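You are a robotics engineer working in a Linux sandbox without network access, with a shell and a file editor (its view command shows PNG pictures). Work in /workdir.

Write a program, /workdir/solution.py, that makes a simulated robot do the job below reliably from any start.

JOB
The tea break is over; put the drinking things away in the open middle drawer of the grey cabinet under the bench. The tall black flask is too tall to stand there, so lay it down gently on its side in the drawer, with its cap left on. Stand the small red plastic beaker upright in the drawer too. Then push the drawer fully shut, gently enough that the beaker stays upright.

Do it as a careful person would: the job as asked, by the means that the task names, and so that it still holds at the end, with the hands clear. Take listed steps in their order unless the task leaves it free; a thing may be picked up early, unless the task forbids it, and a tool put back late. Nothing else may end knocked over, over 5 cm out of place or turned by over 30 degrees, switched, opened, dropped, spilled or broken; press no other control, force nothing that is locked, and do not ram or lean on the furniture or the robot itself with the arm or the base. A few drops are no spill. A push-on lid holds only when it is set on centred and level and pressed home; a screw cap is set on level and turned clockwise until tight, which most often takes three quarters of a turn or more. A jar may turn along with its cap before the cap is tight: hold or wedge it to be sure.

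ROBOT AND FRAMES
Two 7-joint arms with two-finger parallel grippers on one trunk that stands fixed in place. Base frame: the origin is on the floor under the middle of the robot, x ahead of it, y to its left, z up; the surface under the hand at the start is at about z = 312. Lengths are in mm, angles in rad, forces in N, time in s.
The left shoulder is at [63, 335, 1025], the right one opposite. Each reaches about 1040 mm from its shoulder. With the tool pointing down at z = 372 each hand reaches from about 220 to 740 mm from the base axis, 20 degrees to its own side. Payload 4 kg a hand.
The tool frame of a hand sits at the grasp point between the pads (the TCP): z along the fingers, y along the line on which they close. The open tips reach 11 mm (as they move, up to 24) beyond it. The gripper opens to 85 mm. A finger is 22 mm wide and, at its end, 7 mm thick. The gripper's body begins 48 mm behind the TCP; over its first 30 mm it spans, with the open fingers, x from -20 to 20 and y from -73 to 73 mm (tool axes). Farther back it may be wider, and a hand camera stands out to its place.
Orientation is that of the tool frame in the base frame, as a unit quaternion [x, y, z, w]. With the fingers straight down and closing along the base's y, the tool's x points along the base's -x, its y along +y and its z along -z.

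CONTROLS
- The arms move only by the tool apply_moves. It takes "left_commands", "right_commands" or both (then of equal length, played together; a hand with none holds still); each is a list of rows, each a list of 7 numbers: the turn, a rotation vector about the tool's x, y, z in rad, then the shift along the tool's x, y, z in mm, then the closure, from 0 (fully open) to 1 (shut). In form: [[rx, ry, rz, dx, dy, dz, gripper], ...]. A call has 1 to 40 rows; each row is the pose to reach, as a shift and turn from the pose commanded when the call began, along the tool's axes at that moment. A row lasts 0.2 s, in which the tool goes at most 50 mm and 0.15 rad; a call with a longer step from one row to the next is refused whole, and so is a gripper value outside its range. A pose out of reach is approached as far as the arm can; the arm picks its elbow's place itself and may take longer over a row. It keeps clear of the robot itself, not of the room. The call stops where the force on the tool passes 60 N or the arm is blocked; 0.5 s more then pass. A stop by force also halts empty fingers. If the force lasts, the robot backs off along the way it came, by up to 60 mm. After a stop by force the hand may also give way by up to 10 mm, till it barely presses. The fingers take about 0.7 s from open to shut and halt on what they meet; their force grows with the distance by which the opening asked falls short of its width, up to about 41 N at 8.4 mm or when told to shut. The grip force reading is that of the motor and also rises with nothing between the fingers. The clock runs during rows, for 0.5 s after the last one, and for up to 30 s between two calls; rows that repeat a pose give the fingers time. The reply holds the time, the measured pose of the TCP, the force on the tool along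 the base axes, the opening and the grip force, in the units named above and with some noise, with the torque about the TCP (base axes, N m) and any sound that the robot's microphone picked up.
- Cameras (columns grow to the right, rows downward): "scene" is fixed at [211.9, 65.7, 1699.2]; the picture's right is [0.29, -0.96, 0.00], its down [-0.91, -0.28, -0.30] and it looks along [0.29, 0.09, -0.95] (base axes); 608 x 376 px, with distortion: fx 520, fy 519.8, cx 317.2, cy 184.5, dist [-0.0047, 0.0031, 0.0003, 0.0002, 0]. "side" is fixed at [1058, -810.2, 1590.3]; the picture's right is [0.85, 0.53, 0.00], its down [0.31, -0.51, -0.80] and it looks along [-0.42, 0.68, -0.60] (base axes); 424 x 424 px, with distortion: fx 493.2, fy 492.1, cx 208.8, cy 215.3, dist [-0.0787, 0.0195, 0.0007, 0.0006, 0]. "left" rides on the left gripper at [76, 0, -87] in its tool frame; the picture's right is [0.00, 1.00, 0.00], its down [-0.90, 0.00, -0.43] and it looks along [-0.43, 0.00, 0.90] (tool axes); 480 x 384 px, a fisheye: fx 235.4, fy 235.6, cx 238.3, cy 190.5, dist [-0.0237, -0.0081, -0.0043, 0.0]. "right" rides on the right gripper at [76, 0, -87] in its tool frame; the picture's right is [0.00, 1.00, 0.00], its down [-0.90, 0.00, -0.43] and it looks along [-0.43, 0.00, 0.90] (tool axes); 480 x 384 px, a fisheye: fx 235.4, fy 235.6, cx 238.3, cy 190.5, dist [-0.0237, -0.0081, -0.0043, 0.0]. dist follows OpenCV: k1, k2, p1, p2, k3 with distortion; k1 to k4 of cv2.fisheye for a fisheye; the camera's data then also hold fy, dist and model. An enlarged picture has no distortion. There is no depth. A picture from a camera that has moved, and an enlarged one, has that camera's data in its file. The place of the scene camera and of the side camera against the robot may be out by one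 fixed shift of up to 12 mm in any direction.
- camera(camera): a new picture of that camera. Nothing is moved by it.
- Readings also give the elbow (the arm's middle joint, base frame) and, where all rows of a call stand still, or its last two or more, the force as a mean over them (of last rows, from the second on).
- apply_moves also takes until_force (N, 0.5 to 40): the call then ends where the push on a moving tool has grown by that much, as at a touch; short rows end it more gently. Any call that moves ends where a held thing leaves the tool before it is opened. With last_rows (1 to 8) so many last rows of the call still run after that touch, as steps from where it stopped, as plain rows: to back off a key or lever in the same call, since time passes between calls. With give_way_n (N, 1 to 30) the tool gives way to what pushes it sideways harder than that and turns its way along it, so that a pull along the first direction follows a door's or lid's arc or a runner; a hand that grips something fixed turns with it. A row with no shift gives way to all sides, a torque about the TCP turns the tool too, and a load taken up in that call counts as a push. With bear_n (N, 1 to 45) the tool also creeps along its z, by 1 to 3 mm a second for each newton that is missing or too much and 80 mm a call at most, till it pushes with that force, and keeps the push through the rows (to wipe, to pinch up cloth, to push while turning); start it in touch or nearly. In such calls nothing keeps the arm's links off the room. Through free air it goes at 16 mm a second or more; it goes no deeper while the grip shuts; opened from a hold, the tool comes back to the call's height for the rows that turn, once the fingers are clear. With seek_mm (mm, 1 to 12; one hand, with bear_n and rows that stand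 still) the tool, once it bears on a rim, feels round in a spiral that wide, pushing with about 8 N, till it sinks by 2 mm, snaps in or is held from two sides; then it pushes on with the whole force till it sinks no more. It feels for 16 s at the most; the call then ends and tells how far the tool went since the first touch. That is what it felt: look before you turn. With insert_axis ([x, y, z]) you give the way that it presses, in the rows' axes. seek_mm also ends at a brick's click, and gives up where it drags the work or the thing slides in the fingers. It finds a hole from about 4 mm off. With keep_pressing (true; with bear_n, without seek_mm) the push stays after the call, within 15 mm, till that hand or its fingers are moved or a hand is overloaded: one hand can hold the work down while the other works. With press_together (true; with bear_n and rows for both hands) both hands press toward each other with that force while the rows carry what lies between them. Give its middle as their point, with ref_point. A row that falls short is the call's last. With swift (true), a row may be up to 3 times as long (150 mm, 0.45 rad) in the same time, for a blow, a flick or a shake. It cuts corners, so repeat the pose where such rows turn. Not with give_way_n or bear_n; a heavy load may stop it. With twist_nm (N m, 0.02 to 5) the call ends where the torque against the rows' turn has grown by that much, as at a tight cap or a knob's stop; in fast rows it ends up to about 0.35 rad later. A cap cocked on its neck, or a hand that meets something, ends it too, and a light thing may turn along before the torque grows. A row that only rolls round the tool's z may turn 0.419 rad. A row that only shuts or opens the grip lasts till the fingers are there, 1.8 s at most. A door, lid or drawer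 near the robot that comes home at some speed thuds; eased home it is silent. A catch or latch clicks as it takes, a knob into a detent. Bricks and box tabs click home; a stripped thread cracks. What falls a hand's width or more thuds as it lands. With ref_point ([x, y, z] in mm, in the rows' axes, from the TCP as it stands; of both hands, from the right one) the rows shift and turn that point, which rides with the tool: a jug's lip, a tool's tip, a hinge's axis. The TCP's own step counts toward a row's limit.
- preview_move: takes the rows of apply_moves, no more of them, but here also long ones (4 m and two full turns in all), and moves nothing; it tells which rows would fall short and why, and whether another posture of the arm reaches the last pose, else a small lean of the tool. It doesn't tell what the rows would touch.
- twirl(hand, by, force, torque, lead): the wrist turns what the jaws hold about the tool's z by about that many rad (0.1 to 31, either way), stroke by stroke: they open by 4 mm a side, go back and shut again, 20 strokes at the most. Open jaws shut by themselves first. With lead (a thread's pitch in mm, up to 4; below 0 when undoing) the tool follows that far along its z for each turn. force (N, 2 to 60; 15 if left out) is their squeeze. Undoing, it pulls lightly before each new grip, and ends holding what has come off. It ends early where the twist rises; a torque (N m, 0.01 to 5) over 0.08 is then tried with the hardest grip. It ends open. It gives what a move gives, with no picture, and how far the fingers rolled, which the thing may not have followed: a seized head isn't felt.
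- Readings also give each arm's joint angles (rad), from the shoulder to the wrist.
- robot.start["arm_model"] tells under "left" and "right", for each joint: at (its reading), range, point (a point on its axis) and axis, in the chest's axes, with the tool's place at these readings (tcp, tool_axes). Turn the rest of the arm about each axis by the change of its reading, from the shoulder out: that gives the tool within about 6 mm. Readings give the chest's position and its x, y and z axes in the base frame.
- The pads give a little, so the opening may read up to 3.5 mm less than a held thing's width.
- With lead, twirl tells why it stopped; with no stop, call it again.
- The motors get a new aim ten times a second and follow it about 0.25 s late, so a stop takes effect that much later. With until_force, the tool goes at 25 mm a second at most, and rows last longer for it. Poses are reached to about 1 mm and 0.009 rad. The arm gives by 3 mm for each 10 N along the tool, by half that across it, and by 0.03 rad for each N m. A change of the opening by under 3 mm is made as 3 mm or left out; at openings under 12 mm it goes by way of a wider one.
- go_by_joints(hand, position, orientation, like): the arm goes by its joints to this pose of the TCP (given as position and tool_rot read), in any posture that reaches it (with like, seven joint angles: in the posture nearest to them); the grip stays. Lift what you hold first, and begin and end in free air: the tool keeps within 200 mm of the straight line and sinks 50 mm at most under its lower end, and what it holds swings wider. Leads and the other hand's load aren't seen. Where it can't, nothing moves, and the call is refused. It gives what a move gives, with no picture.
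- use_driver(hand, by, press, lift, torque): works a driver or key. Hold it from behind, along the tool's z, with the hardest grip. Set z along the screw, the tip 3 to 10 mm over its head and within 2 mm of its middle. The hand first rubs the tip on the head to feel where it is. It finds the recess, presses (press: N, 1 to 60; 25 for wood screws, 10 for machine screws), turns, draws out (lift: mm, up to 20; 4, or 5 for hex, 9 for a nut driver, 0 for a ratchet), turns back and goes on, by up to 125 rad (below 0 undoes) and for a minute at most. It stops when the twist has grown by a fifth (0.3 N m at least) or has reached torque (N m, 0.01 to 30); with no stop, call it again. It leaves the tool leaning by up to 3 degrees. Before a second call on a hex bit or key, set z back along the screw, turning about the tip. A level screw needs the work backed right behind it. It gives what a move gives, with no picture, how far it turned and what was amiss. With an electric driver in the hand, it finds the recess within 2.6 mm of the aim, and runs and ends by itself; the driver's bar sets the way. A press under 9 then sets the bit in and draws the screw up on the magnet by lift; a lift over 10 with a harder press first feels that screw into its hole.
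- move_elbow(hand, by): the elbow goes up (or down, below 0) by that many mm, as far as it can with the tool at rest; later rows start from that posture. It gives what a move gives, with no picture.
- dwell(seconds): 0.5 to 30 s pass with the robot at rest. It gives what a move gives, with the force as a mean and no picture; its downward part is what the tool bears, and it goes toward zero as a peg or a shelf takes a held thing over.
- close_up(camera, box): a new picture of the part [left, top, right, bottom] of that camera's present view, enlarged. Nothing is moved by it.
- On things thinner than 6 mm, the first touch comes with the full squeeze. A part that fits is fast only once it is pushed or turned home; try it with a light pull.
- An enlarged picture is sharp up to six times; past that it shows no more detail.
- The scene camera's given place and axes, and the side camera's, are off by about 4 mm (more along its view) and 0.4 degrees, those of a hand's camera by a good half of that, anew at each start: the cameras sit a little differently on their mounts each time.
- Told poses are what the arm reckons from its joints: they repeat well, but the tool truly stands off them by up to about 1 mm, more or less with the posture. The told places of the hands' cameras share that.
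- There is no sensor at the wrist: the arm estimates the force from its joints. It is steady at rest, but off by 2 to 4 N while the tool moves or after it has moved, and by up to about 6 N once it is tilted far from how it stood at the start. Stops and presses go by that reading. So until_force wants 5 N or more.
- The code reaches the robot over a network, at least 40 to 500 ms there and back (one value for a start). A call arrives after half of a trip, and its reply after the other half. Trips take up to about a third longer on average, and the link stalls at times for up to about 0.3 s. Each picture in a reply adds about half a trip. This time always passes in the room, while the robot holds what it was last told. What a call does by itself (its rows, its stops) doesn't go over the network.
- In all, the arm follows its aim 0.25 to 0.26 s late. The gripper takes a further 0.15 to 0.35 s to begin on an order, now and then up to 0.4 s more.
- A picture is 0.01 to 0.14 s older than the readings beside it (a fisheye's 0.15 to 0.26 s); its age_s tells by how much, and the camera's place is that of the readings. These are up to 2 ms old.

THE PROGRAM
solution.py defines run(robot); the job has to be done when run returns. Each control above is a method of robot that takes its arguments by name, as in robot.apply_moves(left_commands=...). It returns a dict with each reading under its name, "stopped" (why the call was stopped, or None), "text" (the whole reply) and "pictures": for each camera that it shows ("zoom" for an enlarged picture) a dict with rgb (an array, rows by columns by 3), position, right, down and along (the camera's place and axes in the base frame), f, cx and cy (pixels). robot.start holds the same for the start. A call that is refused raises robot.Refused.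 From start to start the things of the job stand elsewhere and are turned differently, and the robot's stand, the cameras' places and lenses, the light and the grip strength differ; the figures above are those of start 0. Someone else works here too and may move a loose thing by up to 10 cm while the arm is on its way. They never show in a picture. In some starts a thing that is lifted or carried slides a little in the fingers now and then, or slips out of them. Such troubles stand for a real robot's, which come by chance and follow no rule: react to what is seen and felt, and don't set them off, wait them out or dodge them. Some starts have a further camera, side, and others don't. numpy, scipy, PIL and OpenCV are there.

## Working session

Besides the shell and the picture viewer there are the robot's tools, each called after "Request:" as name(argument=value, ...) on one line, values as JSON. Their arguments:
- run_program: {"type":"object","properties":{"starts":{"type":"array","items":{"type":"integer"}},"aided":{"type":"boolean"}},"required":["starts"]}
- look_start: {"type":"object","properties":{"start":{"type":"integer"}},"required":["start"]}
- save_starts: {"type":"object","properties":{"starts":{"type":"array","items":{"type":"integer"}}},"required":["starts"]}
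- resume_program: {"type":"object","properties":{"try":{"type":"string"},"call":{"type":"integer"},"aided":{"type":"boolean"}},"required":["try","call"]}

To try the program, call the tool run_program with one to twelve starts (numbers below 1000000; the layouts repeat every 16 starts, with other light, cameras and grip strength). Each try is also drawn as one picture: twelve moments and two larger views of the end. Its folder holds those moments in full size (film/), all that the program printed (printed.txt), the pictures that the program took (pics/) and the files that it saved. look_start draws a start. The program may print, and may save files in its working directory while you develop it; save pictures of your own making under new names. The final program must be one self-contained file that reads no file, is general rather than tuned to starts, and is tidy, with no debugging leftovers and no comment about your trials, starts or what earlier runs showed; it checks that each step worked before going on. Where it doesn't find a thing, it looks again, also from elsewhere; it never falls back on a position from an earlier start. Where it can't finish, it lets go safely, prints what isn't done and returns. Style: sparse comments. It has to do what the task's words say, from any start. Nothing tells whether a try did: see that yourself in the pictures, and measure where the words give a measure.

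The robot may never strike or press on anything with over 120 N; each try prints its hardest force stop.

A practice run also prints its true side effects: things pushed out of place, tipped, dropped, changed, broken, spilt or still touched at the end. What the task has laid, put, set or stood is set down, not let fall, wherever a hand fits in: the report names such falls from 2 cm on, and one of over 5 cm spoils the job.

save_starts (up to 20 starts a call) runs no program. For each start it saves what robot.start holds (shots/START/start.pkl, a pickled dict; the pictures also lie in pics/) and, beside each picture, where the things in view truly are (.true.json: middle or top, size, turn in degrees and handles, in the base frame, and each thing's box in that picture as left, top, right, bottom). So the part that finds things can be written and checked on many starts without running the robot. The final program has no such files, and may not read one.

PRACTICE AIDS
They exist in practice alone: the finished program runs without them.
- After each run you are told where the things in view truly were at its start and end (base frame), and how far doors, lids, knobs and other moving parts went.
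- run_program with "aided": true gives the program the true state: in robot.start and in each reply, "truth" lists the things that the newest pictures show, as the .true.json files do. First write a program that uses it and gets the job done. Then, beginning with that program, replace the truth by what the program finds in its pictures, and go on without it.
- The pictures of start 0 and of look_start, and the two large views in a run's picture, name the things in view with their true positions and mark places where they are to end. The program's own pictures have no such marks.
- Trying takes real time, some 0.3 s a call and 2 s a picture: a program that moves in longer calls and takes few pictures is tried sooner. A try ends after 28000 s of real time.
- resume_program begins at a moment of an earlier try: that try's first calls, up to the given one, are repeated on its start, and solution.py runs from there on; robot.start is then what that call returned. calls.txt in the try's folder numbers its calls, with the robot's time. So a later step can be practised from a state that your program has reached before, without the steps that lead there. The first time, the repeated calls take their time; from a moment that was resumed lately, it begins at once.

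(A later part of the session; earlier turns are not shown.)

```bash
cd /workdir; cat src/c_plan.py
```

```text
# ---------------------------------------------------------------- planning

def box_distance(points, boxes):
    x, y, z = np.moveaxis(points.astype(np.float32), -1, 0).copy()
    nearest = np.full(x.shape, 1e4, np.float32)
    for x0, x1, y0, y1, z0, z1 in np.array(boxes, np.float32):
        a, b, c = np.maximum(x0 - x, x - x1), np.maximum(y0 - y, y - y1), np.maximum(z0 - z, z - z1)
        inside = np.minimum(np.maximum(np.maximum(a, b), c), 0)
        outside = np.sqrt(np.maximum(a, 0) ** 2 + np.maximum(b, 0) ** 2 + np.maximum(c, 0) ** 2)
        nearest = np.minimum(nearest, inside + outside)
    return nearest


def ball_distance(points, balls):
    square = (points ** 2).sum(-1)[..., None] - 2 * points @ balls[:, :3].T + (balls[:, :3] ** 2).sum(1)
    return (np.sqrt(np.maximum(square, 0).astype(np.float32)) - balls[:, 3].astype(np.float32)).min(-1)


def thing_balls(thing, place, grow=0.0):
    if thing is FLASK:
        spots = [place.foot + h * place.axis for h in np.linspace(20, 243, 8)]
        return np.array([[*spot, 39 + grow] for spot in spots])
    across = frame(place.axis, (0.6, 0.48, 0.64))
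    return np.array([[*(place.foot + across @ (*heading(a)[:2] * 23, h)), 26 + grow]
                     for a in np.arange(6) * np.pi / 3 for h in (18, 50)])


class Space:
    """What one arm has to keep clear of."""

    def __init__(self, arm, room, balls):
        self.arm, self.room, self.balls = arm, room, balls

    def clearance(self, q, tool_balls, gap=None, gripper_weight=1.0):
        centres, radii, _ = self.arm.balls(q, tool_balls)
        if self.room is None:
            free = centres[..., 2] - (BENCH_Z + FLASK.height)
            free[:, :5] += 200
        else:
            drawer = self.room.drawer_boxes(self.room.gap if gap is None else gap)
            free = box_distance(self.room.to_room(centres), FURNITURE + drawer)
        free = np.minimum(free, box_distance(centres, TRUNK) - 15)
        free = np.minimum(free, ball_distance(centres, self.balls))
        free[:, 5:] = np.minimum(free[:, 5:], ball_distance(centres[:, 5:], self.arm.post()) - 10)
        own = np.linalg.norm(centres[:, 11:, None] - centres[:, None, :5:2], axis=-1) - radii[:5:2]
        free[:, 11:] = np.minimum(free[:, 11:], own.min(-1))
        free = free - radii
        free[:, :11] -= 10  # the arm's links are placed less surely than the hand
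        free[:, 10:] *= np.where(tool_balls[:, 2] > -120, gripper_weight, 1)
        return free.min(1)


Stroke = namedtuple("Stroke", "cost hand option pose entry")


def plan_strokes(space, near, path, tool_balls, rng, extra=0.0, gaps=None, tries=2400):
    """Postures from which the tool can follow straight moves, the best first.

    path is a list of (positions, rotations), one row for each option; it runs
    backward, so the posture found for its last pose is where the moves begin.
    """
    arm = space.arm
    count = len(path[0][0])
    if not count:
        return []
    option = rng.permutation(np.arange(max(tries, count)) % count)
    q = (0.2, 1.0, 0, 1.4, 0, 0.5, 0) + rng.normal(size=(len(option), 7)) * (0.8, 0.4, 0.7, 0.4, 1.3, 1.0, 1.8)
    q = np.clip(q, arm.low + 0.2, arm.high - 0.2)
    cost = (np.zeros(count) + extra)[option]
    for k, (p, rot) in enumerate(path):
        last = q
        q, ok = arm.solve(q, p[option], rot[option], 4 if k else 22, 1e-4 if k else 2e-3)
        ok &= (arm.slack(q) > 0.13) & (q[:, 3] > 0.3)
        if k:
            ok &= np.abs(q - last).max(1) < 0.6
        q, option, cost = q[ok], option[ok], cost[ok]
        if not len(q):
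            return []
        free = space.clearance(q, tool_balls, gaps[k] if gaps is not None else None, 2.0)
        strain = (np.maximum(0, 1 - free / 50) ** 2 * 8 + np.maximum(0, 1 - arm.slack(q) / 0.5) ** 2 * 10
                  + np.maximum(0, 1 - q[:, 3] / 0.9) ** 2 * 10)
        ok = free > 8
        q, option, cost = q[ok], option[ok], (cost + strain / len(path))[ok]
        if not len(q):
            return []
    cost = cost + posture_cost(arm, q) + (0 if near is None else 0.3 * travel_cost(q, near))
    p, rot = path[0]
    return [Stroke(cost[i], arm.hand, option[i], (p[option[i]], rot[option[i]]), q[i]) for i in np.argsort(cost)[:200]]


def posture_cost(arm, q):
    """Favours an elbow that stands above the line from shoulder to wrist, and an untwisted upper arm."""
    points = arm.forward(q)[2]
    line = unit(points[:, 5] - points[:, 1])
    out = points[:, 3] - points[:, 1]
    out = unit(out - line * (out * line).sum(1, keepdims=True))
    return 1 - out[:, 2] + 0.1 * q[:, 2] ** 2


def travel_cost(a, b):
    return np.linalg.norm((a - b) * (1.2, 1.2, 0.9, 0.9, 0.7, 0.7, 0.45), axis=-1)


def plan_route(space, start, goal, tool_balls, rng, upright=None):
    """Corners of a clear path in joint space, or None.

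    upright is (an axis in the tool frame, the least upward part that it should keep).
    """
    arm = space.arm

    def sample(corners, count):
        share = np.linspace(0, 1, count + 1)[1:, None]
        return corners[..., :-1, None, :] + share * np.diff(corners, axis=-2)[..., None, :]

    def cost(corners):
        q = sample(corners, 9).reshape(-1, 7)
        free = space.clearance(q, tool_balls)
        strain = np.maximum(0, 1 - free / 80) ** 2 * 3 + np.maximum(0, 10 - free) * 0.5
        if upright:
            rise = (arm.forward(q)[1] @ upright[0])[:, 2]
            strain = strain + 15 * np.maximum(0, upright[1] - rise)
        length = travel_cost(corners[:, 1:], corners[:, :-1])
        return (length + (length + 0.2) * strain.reshape(len(corners), -1, 9).mean(2)).sum(1)

    def clear(corners):
        free = space.clearance(sample(corners, 60).reshape(-1, 7), tool_balls)
        ends = space.clearance(corners[[0, -1]], tool_balls)
        return free.min() > min(15, ends.min() - 2)

    straight = np.linspace(start, goal, 4)
    if cost(straight[None])[0] < 1.05 * travel_cost(start, goal) + 0.05 and clear(straight):
        return straight[[0, -1]]
    for spread in (0.3, 0.6, 1.0):
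        best, sigma = straight[None], np.full((2, 7), spread)
        for _ in range(9):
            paths = best[rng.integers(len(best), size=70)]
            noise = (rng.normal(size=(70, 1, 7)) + rng.normal(size=(70, 2, 7))) * 0.7 * sigma
            paths[:, 1:3] = np.clip(paths[:, 1:3] + noise, arm.low + 0.15, arm.high - 0.15)
            paths = np.concatenate([best, paths])
            best = paths[np.argsort(cost(paths))[:5]]
            sigma *= 0.75
        if clear(best[0]):
            return best[0]
    return None


def grasps(thing, standing):
    """Ways to hold the thing, as its place in the tool frame, each with a cost."""
    if thing is FLASK:
        axes = [(0.0, heading(0.0)), (2.5, heading(0.0, 0.2)) if standing else (0.5, heading(np.pi))]
        return [(cost, Place(-FLASK_GRIP * axis, axis)) for cost, axis in axes]
    ways = []
    for lean, side in product((0, 15, -15, 30, -30), (1, -1)):
        axis = turn((0, np.radians(lean), 0)) @ -UP
        pinch = np.array([0, side * PINCH_RADIUS, SHUT_TIP - PINCH_DEPTH / 2])
        ways.append((abs(lean) / 12, Place(pinch - (BEAKER.height - PINCH_DEPTH / 2) * axis, axis)))
    return ways


def holding(held, feet, axes, hints):
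    """Tool poses that bring a held thing to these places; the hints set the roll about its axis."""
    own = frame(held.axis, UP if abs(held.axis[2]) < 0.7 else (0, 1, 0))
    rots = frame(axes, hints) @ own.T
    return feet - rots @ held.foot, rots


def pick_options(held, place):
    across = frame(place.axis, UP if abs(place.axis[2]) < 0.7 else (1, 0, 0))
    hints = heading(np.radians(np.arange(0, 360, 10))) @ across.T
    return holding(held, place.foot, np.tile(place.axis, (len(hints), 1)), hints)


def rest_options(thing, held, room, taken):
    """Tool poses that rest the held thing on the drawer's floor, clear of the balls taken."""
    front = INNER_FRONT - room.gap
    places, hints, costs = [], [], []
    if thing is FLASK:
        # Along the runners, so that it does not roll when the drawer moves.
        for y, way, roll in product((-65, -45, 45, 65), (1, -1), np.radians((0, -12, 12))):
            axis = way * room.axes[:, 0]
            centre = room.to_base(((front - 44) / 2, y, DRAWER_Z + FLASK.radius))
            places.append(Place(centre - axis * FLASK.height / 2, axis))
            hints.append(turn(axis * roll) @ -UP)
            costs.append((65 - abs(y)) / 20 + 6 * abs(roll))
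    else:
        for x, y, angle in product(np.linspace(front + 75, -120, 4), (-98, -80, -40, 0, 40, 80, 98), range(0, 360, 20)):
            places.append(Place(room.to_base((x, y, DRAWER_Z)), UP))
            hints.append(heading(np.radians(angle)))
            costs.append(abs(abs(y) - 80) / 80)
    apart = np.array([(ball_distance(b[:, :3], taken) - b[:, 3]).min() for b in (thing_balls(thing, p) for p in places)])
    ok = apart > 8
    feet, axes = np.array(places).transpose(1, 0, 2)
    costs = np.array(costs) + np.maximum(0, 50 - apart) / 10
    return (*holding(held, feet[ok], axes[ok], np.array(hints)[ok]), costs[ok])


def push_options(room, rng, count=5000):
    """Spots (y, z) on the drawer's front, the tool's axes at the push's start and end, and costs."""
    y = rng.uniform(-140, 140, count)
    swing = rng.uniform(-0.7, 0.7, count)
    first_swing = swing + rng.uniform(-0.5, 0.5, count)
    dip = rng.uniform(0.4, 1.0, count)
    first_dip = rng.uniform(dip, 1.52)
    spin = turn(UP * rng.integers(8, size=(count, 1)) * np.pi / 4)
    firsts = frame(heading(room.yaw + first_swing, first_dip), UP) @ spin
    lasts = frame(heading(room.yaw + swing, dip), UP) @ spin
    costs = np.abs(y) / 200 + np.abs(swing) + np.abs(swing - first_swing) + 0.5 * (first_dip - dip)
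    return np.column_stack([y, np.full(count, PUSH_Z)]), firsts, lasts, costs + 0.5 * np.abs(spin[:, 0, 1])


def push_pose(room, spot, first, last, gap):
    """Tool poses with the shut fingertips at the front of a drawer that is out by gap."""
    share = np.clip(1 - gap / room.gap, 0, 1)
    rot = first @ turn(share * rotvec(first.transpose(0, 2, 1) @ last))
    tips = room.to_base(np.column_stack([np.full(len(spot), -gap), spot]))
    corners = np.array(list(product((-11, 11), (-7, 7), (0,)))) @ rot.transpose(0, 2, 1)
    ahead = (corners @ room.axes[:, 0]).max(1)
    return tips - ahead[:, None] * room.axes[:, 0] - SHUT_TIP * rot[..., 2], rot
```

```bash
cd /workdir; cat src/e_job0.py; cat dev/lib.py dev/fake.py dev/mont.py
```

```text
# ---------------------------------------------------------------- the job
import time, pickle
np.set_printoptions(precision=2,suppress=True,linewidth=250,legacy='1.25')
STANDOFF = 130.0
LIFT = 50.0
DESCENT = 250.0


class Job:
    def __init__(self, robot):
        self.robot, self.state = robot, robot.start
        self.arms = {hand: Arm(robot.start, hand) for hand in HANDS}
        self.closure = dict.fromkeys(HANDS, 0.0)
        self.rng = np.random.default_rng(0)
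        self.room = None
        self.places = {}
        self.parking = {}
        self.booked = {}
        self.active = None
        self.truth = {t['name']: t for t in robot.start['truth']}

    def call(self, name, **arguments):
        reply = getattr(self.robot, name)(**arguments)
        if "left_position" in reply:
            self.state = reply
            h = arguments.get('hand') or ('left' if 'left_commands' in arguments else 'right')
            print('  ', name, h, reply['clock'], reply['stopped'], reply[h + '_position'], 'F', reply[h + '_wrist_force'], 'T', reply[h+'_torque'], 'w', reply[h + '_width'], reply[h + '_finger_force'], reply[h+'_joint angles'], {k: v for k, v in reply.items() if k not in self.robot.start and 'allow' not in k and 'mean' not in k})
        for t in reply.get('truth', []):
            self.truth[t['name']] = t
        return reply

    def joints(self, hand):
        return np.array(self.state[hand + "_joint angles"])

    def pose(self, hand):
        return np.array(self.state[hand + "_position"]), Rotation.from_quat(self.state[hand + "_tool_rot"]).as_matrix()

    def width(self, hand):
        return self.state[hand + "_width"]

    def space(self, hand, skip=None, grow=0.0, parked=False):
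        other = self.arms[HANDS[hand == "left"]]
        q = self.parking[other.hand] if parked else self.joints(other.hand)
        centres, radii, _ = other.balls(q[None], hand_balls(85))
        balls = [np.vstack([np.column_stack([centres[0], radii]), other.post()]) + (0, 0, 0, 15)]
        balls += [thing_balls(thing, place, grow * (place.foot[2] > WALL_TOP))
                  for thing, place in ((t, self.places.get(t.name)) for t in (FLASK, BEAKER))
                  if place is not None and thing is not skip]
        return Space(self.arms[hand], self.room, np.vstack(balls))

    def glide(self, hand, poses, step=25.0, **options):
        """Straight moves through these tool poses, by at most step a row."""
        rows, last = [], self.pose(hand)
        for p, rot in poses:
            spin = rotvec(last[1].T @ rot)
            count = int(max(np.linalg.norm(p - last[0]) / step, np.linalg.norm(spin) / 0.06)) + 1
            rows += [(last[0] + s * (p - last[0]), last[1] @ turn(s * spin)) for s in np.arange(1, count + 1) / count]
            last = p, rot
        for first in range(0, len(rows), 40):
            p0, rot0 = self.pose(hand)
            commands = [[*rotvec(rot0.T @ rot).tolist(), *(rot0.T @ (p - p0)).tolist(), self.closure[hand]]
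                        for p, rot in rows[first:first + 40]]
            stopped = self.call("apply_moves", **{hand + "_commands": commands}, **options)["stopped"]
            if stopped:
                return stopped
        return None

    def shift(self, hand, by, step=25.0, **options):
        p, rot = self.pose(hand)
        return self.glide(hand, [(p + by, rot)], step, **options)

    def grip(self, hand, closure):
        self.closure[hand] = closure
        self.call("apply_moves", **{hand + "_commands": [[0, 0, 0, 0, 0, 0, closure]] * 3})

    def travel(self, hand, goals, thing=None, held=None):
        arm = self.arms[hand]
        balls = hand_balls(self.width(hand))
        upright = None
        if thing:
            balls = np.vstack([balls, thing_balls(thing, held)])
            upright = held.axis, -0.2 if thing is FLASK else 0.9
        space = self.space(hand, thing, 20)
        for goal in goals[:6]:
            t = time.process_time()
            route = plan_route(space, self.joints(hand), goal.entry, balls, self.rng, upright)
            print('route', None if route is None else route.round(2).tolist(), round(time.process_time() - t, 1))
            if route is not None:
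                break
        else:
            raise Setback("no clear way")
        for a, b in zip(route, route[1:]):
            count = int(np.max(np.abs(b - a) / (0.6, 0.6, 0.7, 0.7, 0.9, 0.9, 1.6))) + 1
            for q in np.linspace(a, b, count + 1)[1:]:
                p, rot = arm.forward(q[None])[:2]
                r = self.call("go_by_joints", hand=hand, position=p[0].tolist(),
                              orientation=Rotation.from_matrix(rot[0]).as_quat().tolist(), like=q.tolist())
                if r["stopped"]:
                    raise Setback(r["stopped"])
                if thing and not thing.held_width[0] < self.width(hand) < thing.held_width[1]:
                    raise Setback("lost")
        return goal

    def plan_parking(self, hand):
        arm = self.arms[hand]
        target = self.room.to_base((100, 230, BENCH_Z))
        spots = np.array([(x, arm.side * y, z) for x, y, z in product((250, 330), (600, 680), (1300, 1380))], float)
        eyes = np.repeat(spots, 12, 0)
        rolls = np.tile(np.arange(12) * np.pi / 6, len(spots))
        cams = frame(unit(target - eyes) - 0.5 * UP, heading(rolls))
        rots = cams @ turn((0, 0.445, 0))
        ps = eyes - rots @ (76, 0, -87)
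        return plan_strokes(self.space(hand), self.joints(hand), [(ps, rots)], hand_balls(85), self.rng, tries=600)

    def use(self, hand):
        other = HANDS[hand == "left"]
        if self.active == other:
            self.travel(other, [Stroke(0, other, 0, None, self.parking[other])])
        self.active = hand

    def see(self, thing, hand=None):
        self.call("camera", camera=hand or "scene")
        t = self.truth['black flask' if thing is FLASK else 'red beaker']
        print('truth', t)
        if t['tilt'] > 10:
            raise Setback('toppled')
        self.places[thing.name] = Place(np.array([*t['centre'][:2], t['foot_top_z'][0]]), UP)
        return self.places[thing.name]

    def plan_rest(self, hand, thing, held, near, parked=False):
        """Ways down into the drawer with the held thing."""
        other = BEAKER if thing is FLASK else FLASK
        taken = [thing_balls(other, place) for place in (self.places[other.name], self.booked.get(other.name)) if place]
        ps, rots, costs = rest_options(thing, held, self.room, np.vstack(taken))
        path = [(ps + UP * h, rots) for h in np.linspace(0, DESCENT, 6)]
        balls = hand_balls(85 if thing is FLASK else 36)
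        return plan_strokes(self.space(hand, thing, parked=parked), near, path, balls, self.rng, costs, tries=1200)

    def plan_pick(self, thing):
        """The best way to hold the thing, and ways to pick it up so, from which it can be put down."""
        place = self.places[thing.name]
        balls = hand_balls(85 if thing is FLASK else 36)
        best = None
        for (extra, held), hand in product(grasps(thing, place.axis[2] > 0.7), HANDS):
            if best and extra + 2 > best[0][0].cost:
                break
            ps, rots = pick_options(held, place)
            path = [(ps + UP * LIFT, rots)] + [(ps - rots[..., 2] * d, rots) for d in np.linspace(0, STANDOFF, 4)]
            extra += 0.5 * (self.active not in (hand, None))
            picks = plan_strokes(self.space(hand, thing, parked=True), self.joints(hand), path, balls, self.rng, extra, tries=1000)
            rests = picks and self.plan_rest(hand, thing, held, None, True)
            if not rests:
                continue
            ends, costs = np.array([r.entry for r in rests]), np.array([r.cost for r in rests])
            totals = [costs + pick.cost + 0.5 * travel_cost(ends, pick.entry) for pick in picks]
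            order = np.argsort([total.min() for total in totals])
            print(thing.name, hand, extra, 'pick', picks[order[0]].cost, 'total', totals[order[0]].min())
            if not best or totals[order[0]].min() < best[0][0].cost:
                best = [picks[i]._replace(cost=totals[i].min()) for i in order], held, rests[totals[order[0]].argmin()]
        if not best:
            raise Setback("out of reach")
        return best

    def pick(self, thing):
        place = self.see(thing)
        if thing is FLASK:
            _, held, rest = self.plan_pick(BEAKER)
            self.booked[BEAKER.name] = Place(rest.pose[0] + rest.pose[1] @ held.foot, UP)
            print('booked', self.room.to_room(self.booked['beaker'].foot))
        picks, held, _ = self.plan_pick(thing)
        hand = picks[0].hand
        self.use(hand)
        self.grip(hand, 0.0 if thing is FLASK else 0.58)
        rot = self.travel(hand, picks).pose[1]
        reach = -rot @ held.foot
        for standoff in (60, 0, 0):
            seen = self.see(thing, hand)
            if np.linalg.norm(seen.foot - place.foot) > 20:
                self.shift(hand, -rot[:, 2] * 60)
                raise Setback("moved")
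            self.glide(hand, [(seen.foot + reach - standoff * rot[:, 2], rot)], 15)
        self.grip(hand, 1.0)
        p, rot = self.pose(hand)
        held = Place((seen.foot - p) @ rot, seen.axis @ rot)
        self.shift(hand, UP * LIFT, 10)
        self.call("dwell", seconds=0.5)
        self.call("camera", camera=hand)
        print('held', held, self.truth['black flask' if thing is FLASK else 'red beaker'])
        if not thing.held_width[0] < self.width(hand) < thing.held_width[1]:
            raise Setback("lost")
        return hand, held

    def put(self, hand, thing, held):
        rest = self.travel(hand, self.plan_rest(hand, thing, held, self.joints(hand)), thing, held)
        print('rest', rest.cost, self.room.to_room(rest.pose[0]))
        ps, rots, k = [rest.pose[0]], [rest.pose[1]], 0
        name = 'black flask' if thing is FLASK else 'red beaker'
        self.call("camera", camera=hand)
        print('above', self.truth[name], 'expected', ps[k] + rots[k] @ (held.foot + held.axis * thing.height / 2) + UP * DESCENT)
        self.glide(hand, [(ps[k] + 30 * UP, rots[k])], 15)
        self.call("camera", camera=hand)
        self.glide(hand, [(ps[k] - 10 * UP, rots[k])], 1.5, until_force=7)
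        print('down', self.pose(hand)[0] - ps[k])
        self.grip(hand, 0.0 if thing is FLASK else 0.65)
        self.shift(hand, UP * DESCENT, 15)
        self.call("camera", camera=hand)
        print('put', self.truth[name], ps[k] + rots[k] @ (held.foot + held.axis * thing.height / 2))
        self.places[thing.name] = Place(ps[k] + rots[k] @ held.foot, rots[k] @ held.axis)

    def shut(self):
        room = self.room
        spots, firsts, lasts, costs = push_options(room, self.rng)
        gaps = [*np.linspace(0, room.gap, 9), room.gap + 60]
        path = [push_pose(room, spots, firsts, lasts, gap) for gap in gaps]
        gaps[-1] = room.gap
        balls = hand_balls(0)
        balls = balls[balls[:, 2] < -10]
        ranked = []
        for hand in HANDS:
            ranked += plan_strokes(self.space(hand, parked=True), self.joints(hand), path, balls, self.rng,
                                   costs + 0.7 * (hand != self.active), gaps, 4000)
        ranked.sort(key=lambda s: s.cost)
        print('push', ranked[0].cost, ranked[0].hand, ranked[0].entry, costs[ranked[0].option])
        hand = ranked[0].hand
        self.use(hand)
        self.grip(hand, 1.0)
        k = self.travel(hand, [s for s in ranked if s.hand == hand]).option
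        print('push', spots[k], firsts[k][:,2]@room.axes , lasts[k][:,2]@room.axes, lasts[k][:,0]@room.axes)
        def at(gap):
            p, rot = push_pose(room, spots[k, None], firsts[k, None], lasts[k, None], gap)
            return p[0], rot[0]
        self.call("camera", camera=hand)
        self.glide(hand, [at(room.gap + 15)], 10)
        for gap in (380, 340, 300, 200, 100, 50, 20, 10):
            self.glide(hand, [at(gap)], 5)
        self.call("camera", camera=hand)
        print(self.truth['middle grey cabinet drawer'])
        self.glide(hand, [at(-15)], 1, until_force=12)
        print('end', room.to_room(self.pose(hand)[0]) - room.to_room(at(0)[0]))
        self.glide(hand, [at(40), at(120)], 15)
        self.call("camera", camera=hand)

    def work(self):
        t = self.truth['middle grey cabinet drawer inside']
        yaw = np.radians(t['yaw'] + 90)
        self.room = Room(*(np.array(t['top']) + 136 * heading(yaw))[:2], yaw, 400.0)
        for hand in HANDS:
            self.shift(hand, UP * (1210 - self.pose(hand)[0][2]))
        for hand in HANDS:
            self.parking[hand] = self.travel(hand, self.plan_parking(hand)).entry
        for hand in HANDS:
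            self.call("camera", camera=hand)
        for thing in (FLASK, BEAKER):
            self.see(thing)
        for thing in (FLASK, BEAKER):
            for _ in range(3):
                try:
                    hand, held = self.pick(thing)
                    self.put(hand, thing, held)
                    break
                except Setback as e:
                    print('SETBACK', e)
                    if str(e) != 'moved':
                        for c in ('scene', 'left', 'right'):
                            self.call('camera', camera=c)
                        print([self.truth[n] for n in ('black flask', 'red beaker')])
                        return
        self.shut()


def run(robot):
    Job(robot).work()
import numpy as np, cv2, json, glob, pickle
from scipy.spatial.transform import Rotation as Rot
from PIL import Image
def load_pic(path):
    d=json.load(open(path[:-4]+'.json'))
    for k in ('position','right','down','along','dist'):
        if k in d: d[k]=np.array(d[k],float)
    d['rgb']=np.array(Image.open(path).convert('RGB'))
    return d
def project(pic,P):
    P=np.asarray(P,float)
    d=P-pic['position']
    x,y,z=d@pic['right'],d@pic['down'],d@pic['along']
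    m=pic.get('model')
    if m=='fisheye':
        r=np.hypot(x,y)+1e-9; th=np.arctan2(r,z); k=pic['dist']; t2=th*th
        s=th*(1+t2*(k[0]+t2*(k[1]+t2*(k[2]+t2*k[3]))))/r
        a,b=x*s,y*s
    else:
        z=np.maximum(z,1e-3); a,b=x/z,y/z
        if m=='radial':
            k1,k2,p1,p2,k3=pic['dist']; r2=a*a+b*b; g=1+r2*(k1+r2*(k2+r2*k3))
            a,b=a*g+2*p1*a*b+p2*(r2+2*a*a), b*g+p1*(r2+2*b*b)+2*p2*a*b
    return np.stack([pic['cx']+pic['f']*a,pic['cy']+pic.get('fy',pic['f'])*b],-1)
def rays(pic,uv):
    uv=np.asarray(uv,float)
    a=(uv[...,0]-pic['cx'])/pic['f']; b=(uv[...,1]-pic['cy'])/pic.get('fy',pic['f'])
    m=pic.get('model')
    if m=='fisheye':
        rd=np.hypot(a,b)+1e-9; th=rd.copy(); k=pic['dist']
        for _ in range(12):
            t2=th*th; th=np.minimum(rd/(1+t2*(k[0]+t2*(k[1]+t2*(k[2]+t2*k[3])))),1.6)
        x,y,z=a/rd*np.sin(th),b/rd*np.sin(th),np.cos(th)
    else:
        x,y=a,b
        if m=='radial':
            k1,k2,p1,p2,k3=pic['dist']
            for _ in range(8):
                r2=x*x+y*y; g=1+r2*(k1+r2*(k2+r2*k3))
                x,y=(a-2*p1*x*y-p2*(r2+2*x*x))/g,(b-p1*(r2+2*y*y)-2*p2*x*y)/g
        z=np.ones_like(x)
    d=x[...,None]*pic['right']+y[...,None]*pic['down']+z[...,None]*pic['along']
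    return d/np.linalg.norm(d,axis=-1,keepdims=True)
def truth(i):
    T={}
    for f in glob.glob(f'/workdir/shots/{i}/pics/*.true.json'):
        for t in json.load(open(f))['things']: T.setdefault(t['name'],t)
    return T
def room(i):
    T=truth(i); t=T['middle grey cabinet drawer inside']
    a=np.radians(t['yaw']+90)
    R=np.array([[np.cos(a),-np.sin(a),0],[np.sin(a),np.cos(a),0],[0,0,1]])
    return np.array([t['top'][0],t['top'][1],0.]),R
def start(i): return pickle.load(open(f'/workdir/shots/{i}/start.pkl','rb'))
def box_edges(b):
    x0,x1,y0,y1,z0,z1=b; E=[]
    for y in(y0,y1):
        for z in(z0,z1): E.append(((x0,y,z),(x1,y,z)))
    for x in(x0,x1):
        for z in(z0,z1): E.append(((x,y0,z),(x,y1,z)))
    for x in(x0,x1):
        for y in(y0,y1): E.append(((x,y,z0),(x,y,z1)))
    return E
def draw(pic,edges,o,R,s=2,col=(0,255,0),im=None,gamma=1):
    if im is None:
        im=cv2.resize((255*(pic['rgb']/255.)**gamma).astype(np.uint8),None,fx=s,fy=s,interpolation=cv2.INTER_CUBIC)
    for a,b in edges:
        P=np.linspace(a,b,30)@R.T+o
        ok=(P-pic['position'])@pic['along']>30
        if ok.sum()<2: continue
        uv=(project(pic,P[ok])+0.5)*s-0.5
        cv2.polylines(im,[np.round(np.clip(uv,-1e4,1e4)*16).astype(np.int32)],False,col,1,cv2.LINE_AA,4)
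    return im
"""Kinematic stand-in for the robot: no pictures, no contact."""
from lib import *
import importlib.util,sys,time
def load(path='/workdir/solution.py'):
    sp=importlib.util.spec_from_file_location('sol',path); S=importlib.util.module_from_spec(sp); sp.loader.exec_module(S); return S
class Fake:
    class Refused(Exception): pass
    def __init__(s,S,i):
        s.S=S; s.start=start(i); s.start['truth']=list(truth(i).values()); s.st={k:v for k,v in s.start.items() if k not in('pictures','arm_model')}
        s.arms={h:S.Arm(s.start,h) for h in S.HANDS}; s.trace=[]
    def set(s,h,q):
        p,R=s.arms[h].forward(q[None])[:2]; s.trace.append((h,q))
        s.st.update({h+'_joint angles':q.round(3).tolist(),h+'_position':p[0].round(1).tolist(),h+'_tool_rot':Rot.from_matrix(R[0]).as_quat().tolist()})
    def go_by_joints(s,hand,position,orientation,like):
        s.set(hand,np.array(like)); return dict(s.st)
    def apply_moves(s,left_commands=None,right_commands=None,**k):
        for h,rows in(('left',left_commands),('right',right_commands)):
            if not rows: continue
            q=np.array(s.st[h+'_joint angles'])[None]; p,R=s.arms[h].forward(q)[:2]
            for r in rows:
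                q,ok=s.arms[h].solve(q,p+R@np.array(r[3:6]),R@Rot.from_rotvec(r[:3]).as_matrix(),3); s.set(h,q[0])
                if not ok[0]: print('UNREACHED')
            g=rows[-1][6]; w=s.st[h+'_width']
            s.st[h+'_width']=85*(1-g) if g<1 else (68 if w>60 else 4 if w>0 else 0)
        return dict(s.st)
    def camera(s,camera): return {'stopped':None}
    def dwell(s,seconds): return dict(s.st)
if __name__=='__main__':
    S=load()
    for i in map(int,sys.argv[1:]):
        t=time.time(); print('=====',i); S.run(Fake(S,i)); print('time',time.time()-t)
import sys
from PIL import Image
out=sys.argv[1]; n=int(sys.argv[2]); fs=sys.argv[3:]
ims=[Image.open(f).convert('RGB') for f in fs]
w=max(i.width for i in ims); h=max(i.height for i in ims)
m=Image.new('RGB',(w*n,h*((len(ims)+n-1)//n)))
for k,i in enumerate(ims): m.paste(i,((k%n)*w,(k//n)*h))
m.save(out)
```

View /workdir/dev/m_scene0.png

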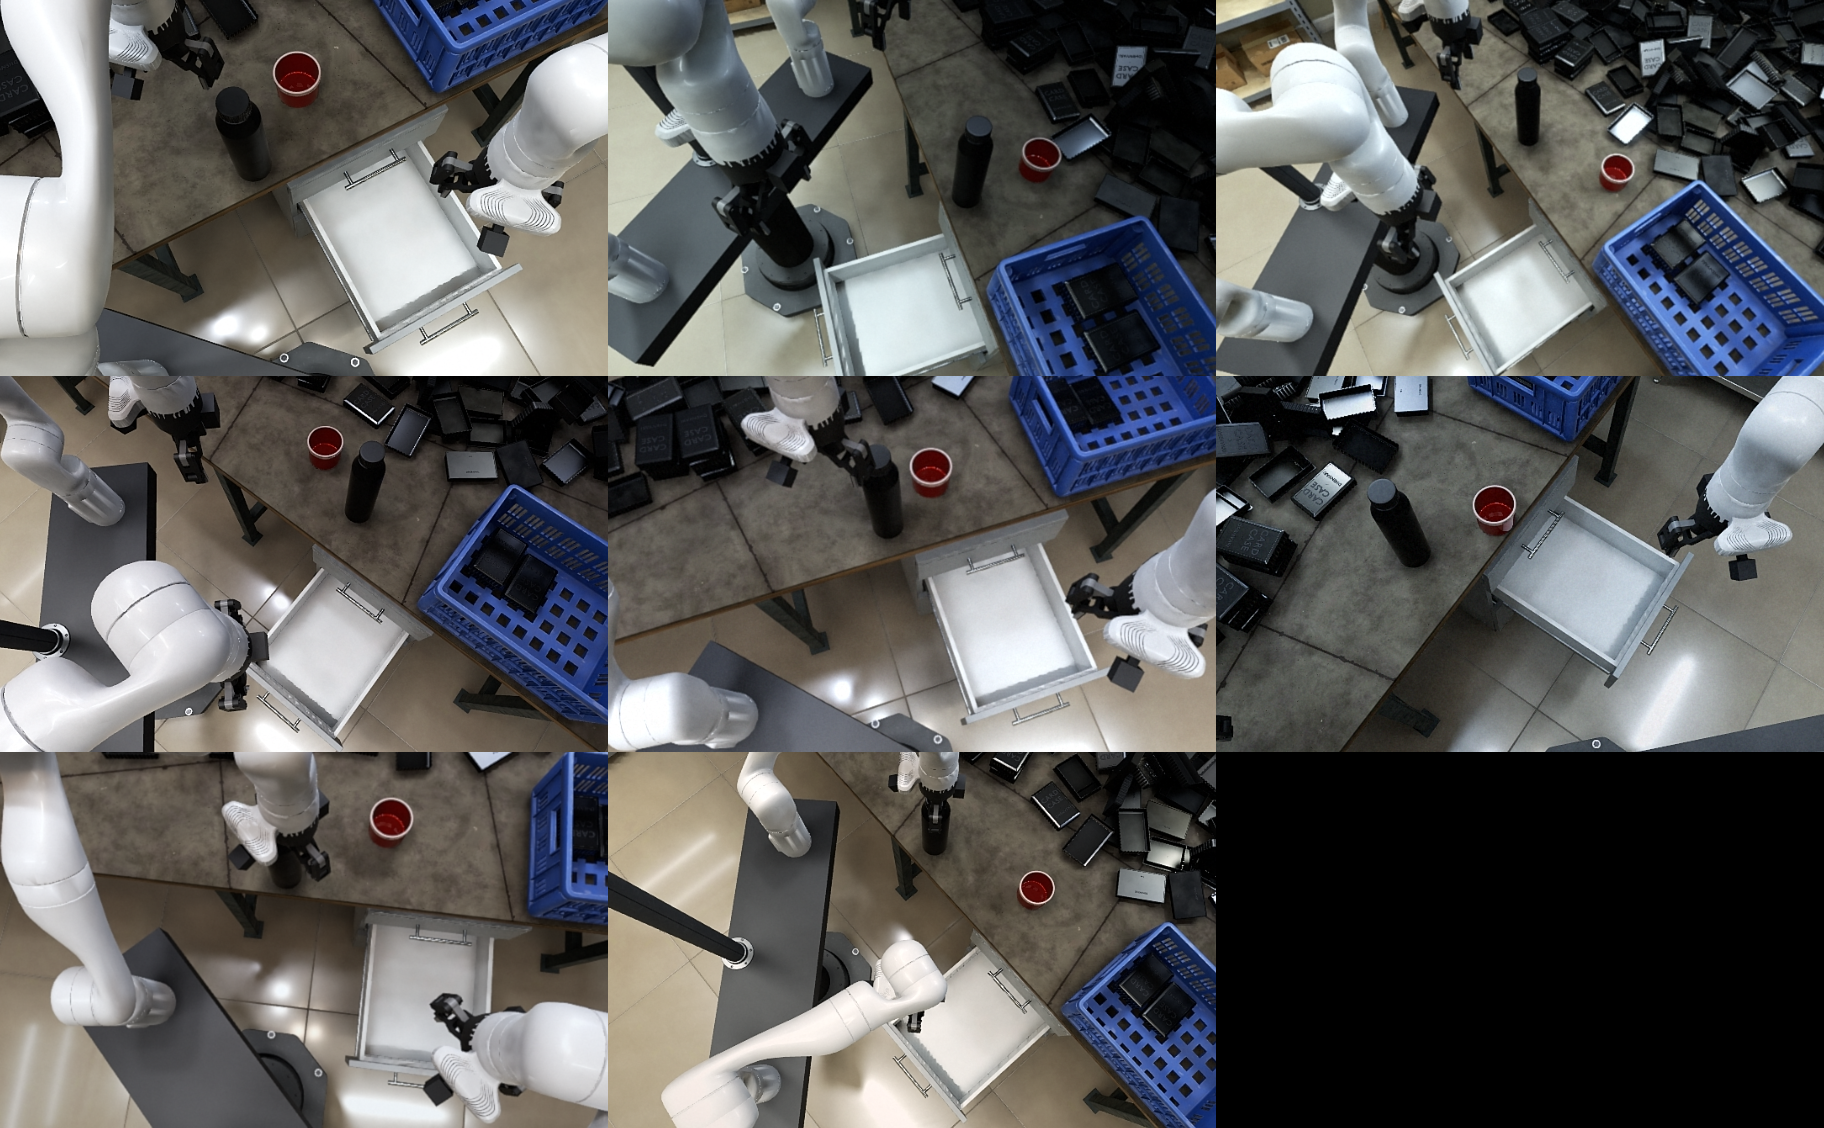

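View /workdir/dev/m_right0.png

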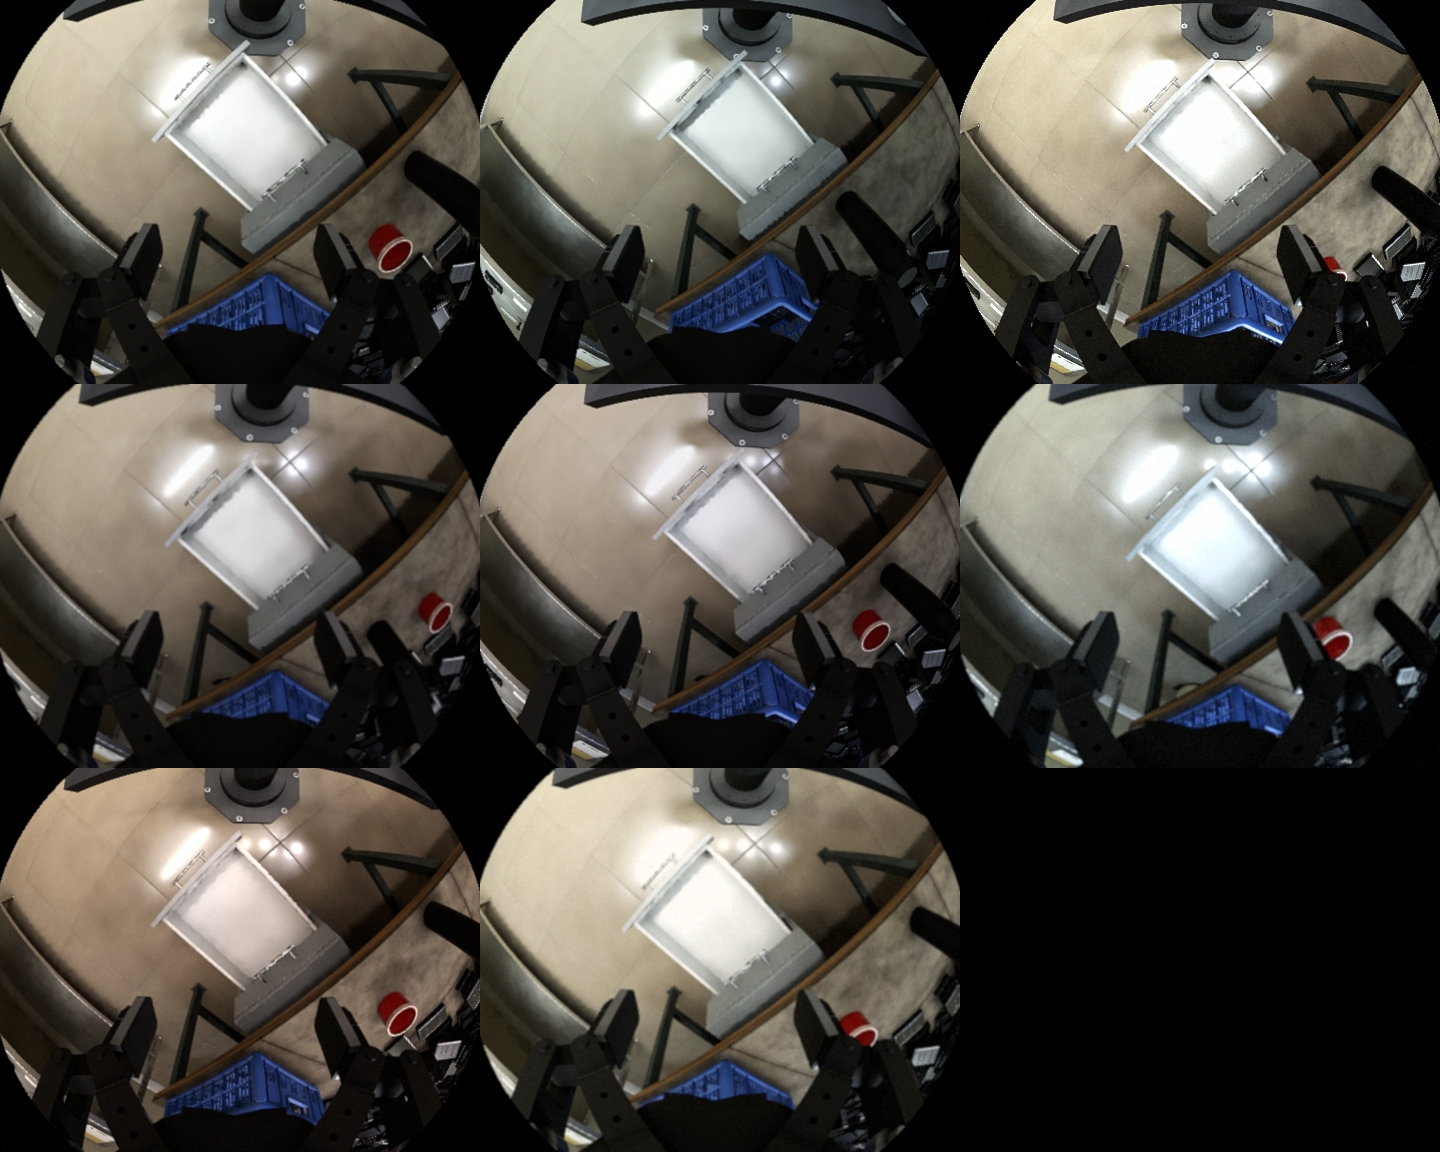

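```bash
cd /workdir; cat shots/0/pics/000_scene.true.json 2>/dev/null | head -c 5000; ls shots/0 shots/0/pics; tail -n 30 runs/006_start0/printed.txt | cut -c1-260
```

```text
{"time_s": 0.0, "things": [{"name": "black flask", "centre": [491.0, 274.0, 911.0], "size": [69.0, 69.0, 263.0], "yaw": -171.0, "tilt": 0, "foot_top_z": [780.0, 1043.0], "box": [215, 100, 272, 182]}, {"name": "middle grey cabinet drawer inside", "top": [568.0, -26.0, 312.0], "size": [331.0, 466.0], "yaw": -45.0}, {"name": "red beaker", "centre": [667.0, 242.0, 814.0], "size": [86.0, 84.0, 68.0], "yaw": 37.0, "tilt": 0, "foot_top_z": [780.0, 848.0], "box": [273, 52, 321, 108]}, {"name": "middle grey cabinet drawer", "centre": [522.0, -71.0, 348.0], "handles": [[355.0, -239.0, 368.0]], "moves": "slides", "axis": [-0.71, -0.71, 0.0], "now": 400.0, "shut_open": [0.0, 455.0], "box": [297, 141, 523, 355]}, {"name": "flask cap", "centre": [491.0, 274.0, 1035.0], "size": [48.0, 48.0, 22.0], "yaw": -171.0, "tilt": 0, "foot_top_z": [1024.0, 1046.0], "box": [215, 86, 252, 123]}, {"name": "ribbed case lid", "centre": [710.0, 539.0, 791.0], "size": [125.0, 80.0, 22.0], "yaw": -48.0, "tilt": 0, "foot_top_z": [780.0, 802.0], "box": [183, 4, 201, 41]}, {"name": "ribbed case lid", "centre": [585.0, 671.0, 844.0], "size": [125.0, 80.0, 22.0], "yaw": 63.0, "tilt": 0, "foot_top_z": [833.0, 855.0]}, {"name": "card case", "centre": [585.0, 671.0, 841.0], "size": [125.0, 80.0, 22.0], "yaw": 63.0, "tilt": 0, "foot_top_z": [830.0, 852.0]}, {"name": "ribbed case lid", "centre": [796.0, 437.0, 806.0], "size": [125.0, 80.0, 22.0], "yaw": 54.0, "tilt": 166, "foot_top_z": [780.0, 832.0], "box": [193, -14, 258, 40]}, {"name": "ribbed case lid", "centre": [585.0, 675.0, 819.0], "size": [125.0, 80.0, 22.0], "yaw": 59.0, "tilt": 0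, "foot_top_z": [808.0, 830.0]}, {"name": "ribbed case lid", "centre": [484.0, 723.0, 869.0], "size": [125.0, 80.0, 22.0], "yaw": 45.0, "tilt": 0, "foot_top_z": [858.0, 880.0], "box": [-2, 48, 46, 122]}, {"name": "card case", "centre": [585.0, 675.0, 816.0], "size": [125.0, 80.0, 22.0], "yaw": 59.0, "tilt": 0, "foot_top_z": [805.0, 827.0]}, {"name": "card case", "centre": [484.0, 723.0, 866.0], "size": [125.0, 80.0, 22.0], "yaw": 45.0, "tilt": 0, "foot_top_z": [855.0, 877.0], "box": [4, 105, 46, 123]}, {"name": "ribbed case lid", "centre": [586.0, 675.0, 794.0], "size": [125.0, 80.0, 22.0], "yaw": 63.0, "tilt": 0, "foot_top_z": [783.0, 805.0], "box": [109, 67, 115, 77]}, {"name": "ribbed case lid", "centre": [482.0, 725.0, 844.0], "size": [125.0, 80.0, 22.0], "yaw": 49.0, "tilt": 0, "foot_top_z": [833.0, 855.0], "box": [7, 106, 48, 128]}, {"name": "card case", "centre": [586.0, 675.0, 791.0], "size": [125.0, 80.0, 22.0], "yaw": 63.0, "tilt": 0, "foot_top_z": [780.0, 802.0]}]}shots/0:
pics
start.pkl

shots/0/pics:
000_left.json
000_left.png
000_left.true.json
000_right.json
000_right.png
000_right.true.json
000_scene.json
000_scene.png
000_scene.true.json
000_side.json
000_side.png
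000_side.true.json
   apply_moves left 112.7 stopped in row 25 (left hand): the force on the tool changed by as much as was asked; the commanded pose now lies on the row's line, as far along as the tool got [460.9, -5.6, 376.2] F [0.4, 0.3, 1.1] T [-0.18, 0.15, 0.06] w 4.3 38.0 
down [ 0.23  0.52 -0.8 ]
   apply_moves left 115.0 None [459.7, -5.6, 375.5] F [1.1, 0.2, 1.0] T [0.01, 0.23, 0.03] w 30.0 0.0 [0.688, 1.674, -0.01, 1.131, 0.012, 0.339, -0.178] {}
   apply_moves left 119.0 None [458.3, -4.9, 625.0] F [1.5, -0.2, -1.3] T [-0.04, 0.28, -0.13] w 30.0 0.2 [0.684, 1.107, -0.014, 1.555, 0.016, 0.482, -0.185] {}
put {'name': 'red beaker', 'centre': [441.0, -40.0, 346.0], 'size': [86.0, 84.0, 68.0], 'yaw': -35.0, 'tilt': 0, 'foot_top_z': [312.0, 380.0]} [440.72 -40.14 346.  ]
push 4.366898583748213 right [-0.8   1.76 -0.01  1.77  1.31 -0.82 -2.61] 1.2114740016379897
route [[0.68, 1.11, -0.01, 1.56, 0.02, 0.48, -0.18], [0.49, 0.62, -0.18, 1.43, -0.03, 0.91, -0.88], [0.26, 0.39, 0.03, 1.49, 0.02, 1.12, -0.99], [-0.13, -0.12, 0.46, 1.48, -0.0, 1.47, -0.99]] 0.6
   go_by_joints left 124.8 None [514.6, -27.7, 924.8] F [1.0, -0.5, -0.6] T [0.04, 0.09, -0.09] w 30.0 0.0 [0.508, 0.616, -0.148, 1.435, -0.049, 0.906, -0.866] {}
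   go_by_joints left 126.3 None [551.1, 221.6, 1013.7] F [1.8, 0.5, -0.9] T [-0.14, 0.22, -0.07] w 30.0 0.1 [0.251, 0.384, 0.031, 1.492, 0.014, 1.119, -0.981] {}
   go_by_joints left 129.0 None [357.5, 534.7, 1208.5] F [1.6, 0.0, -0.4] T [-0.07, 0.19, -0.06] w 30.0 0.1 [-0.194, -0.11, 0.407, 1.478, -0.014, 1.468, -0.986] {}
   apply_moves right 131.2 None [320.7, -516.1, 1220.8] F [0.7, -1.9, 1.6] T [0.2, 0.15, 0.29] w 0.0 29.3 [0.539, -0.386, 1.346, 1.567, -0.37, 1.562, 0.169] {}
route [[0.54, -0.39, 1.35, 1.57, -0.37, 1.56, 0.17], [-0.8, 1.76, -0.01, 1.77, 1.31, -0.82, -2.61]] 0.0
   go_by_joints right 133.9 None [413.9, -680.4, 1127.9] F [0.2, -1.0, 1.1] T [0.16, 0.07, -0.05] w 0.0 29.9 [0.232, 0.159, 1.044, 1.618, 0.033, 0.967, -0.513] {}
   go_by_joints right 136.7 None [510.8, -797.8, 947.9] F [1.7, -1.8, 0.8] T [0.27, 0.1, -0.31] w 0.0 29.4 [-0.129, 0.686, 0.661, 1.67, 0.492, 0.37, -1.237] {}
   go_by_joints right 139.2 None [493.5, -708.2, 583.7] F [-2.3, -0.8, 1.1] T [0.18, -0.23, 0.04] w 0.0 29.0 [-0.482, 1.216, 0.297, 1.717, 0.846, -0.206, -1.848] {}
   go_by_joints right 142.1 None [411.5, -363.2, 441.9] F [0.9, -0.1, 0.4] T [-0.05, -0.02, 0.2] w 0.0 29.9 [-0.831, 1.759, -0.047, 1.768, 1.33, -0.778, -2.599] {}
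push [-126.32  425.  ] [ 0.72  0.07 -0.69] [ 0.74 -0.17 -0.65] [-0.63  0.15 -0.76]
   apply_moves right 143.7 None [442.9, -332.7, 441.5] F [0.7, -1.8, -0.6] T [0.2, -0.1, 0.39] w 0.0 29.6 [-0.756, 1.768, -0.117, 1.759, 1.223, -0.745, -2.56] {}
   apply_moves right 145.9 None [467.1, -308.2, 441.2] F [-2.6, -3.7, 0.7] T [0.1, -0.2, 0.07] w 0.0 29.5 [-0.686, 1.768, -0.166, 1.749, 1.129, -0.724, -2.562] {}
   apply_moves right 148.2 None [495.3, -278.4, 440.8] F [-3.8, -4.9, 0.3] T [-0.01, -0.1, 0.19] w 0.0 29.2 [-0.62, 1.787, -0.227, 1.728, 1.011, -0.723, -2.522] {}
   apply_moves right 150.6 None [524.0, -248.2, 441.0] F [-0.6, -4.3, -0.9] T [0.15, 0.16, 0.53] w 0.0 30.3 [-0.531, 1.794, -0.276, 1.702, 0.885, -0.726, -2.508] {}
   apply_moves right 155.3 None [592.9, -177.5, 441.9] F [-2.3, -4.9, -0.2] T [0.18, 0.07, 0.35] w 0.0 29.4 [-0.333, 1.805, -0.387, 1.58, 0.637, -0.702, -2.506] {}
   apply_moves right 159.9 None [662.9, -106.0, 441.9] F [-2.9, -3.4, 0.6] T [0.1, -0.04, 0.35] w 0.0 29.4 [-0.133, 1.819, -0.468, 1.375, 0.419, -0.632, -2.532] {}
   apply_moves right 162.4 None [697.6, -71.1, 441.5] F [-1.1, -2.9, 2.2] T [0.05, 0.31, 0.5] w 0.0 29.8 [-0.037, 1.833, -0.503, 1.237, 0.314, -0.562, -2.529] {}
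   apply_moves right 164.5 None [718.7, -49.3, 440.8] F [-0.2, -4.4, 1.4] T [0.21, 0.23, 0.46] w 0.0 29.3 [0.04, 1.84, -0.497, 1.143, 0.234, -0.532, -2.546] {}
   apply_moves right 165.6 None [725.4, -40.9, 440.5] F [1.8, -2.2, -0.4] T [0.23, 0.08, 0.5] w 0.0 30.0 [0.052, 1.85, -0.511, 1.103, 0.237, -0.504, -2.552] {'heard': 'click'}
{'name': 'middle grey cabinet drawer', 'centre': [805.0, 212.0, 348.0], 'handles': [[638.0, 44.0, 368.0]], 'moves': 'slides', 'axis': [-0.71, -0.71, 0.0], 'now': 0.0, 'shut_open': [0.0, 455.0]}
   apply_moves right 169.9 stopped in row 19 (right hand): the force on the tool changed by as much as was asked; the commanded pose now lies on the row's line, as far along as the tool got [733.4, -33.7, 439.5] F [0.1, -2.8, 0.9] T [0.17, -0.02, 0.37] w 0.0 2
end [ 1.83 -0.17 -1.09]
   apply_moves right 172.3 None [648.6, -121.0, 440.7] F [2.0, -1.2, 0.8] T [0.25, 0.19, 0.44] w 0.0 29.8 [-0.182, 1.822, -0.469, 1.421, 0.452, -0.641, -2.501] {}
```

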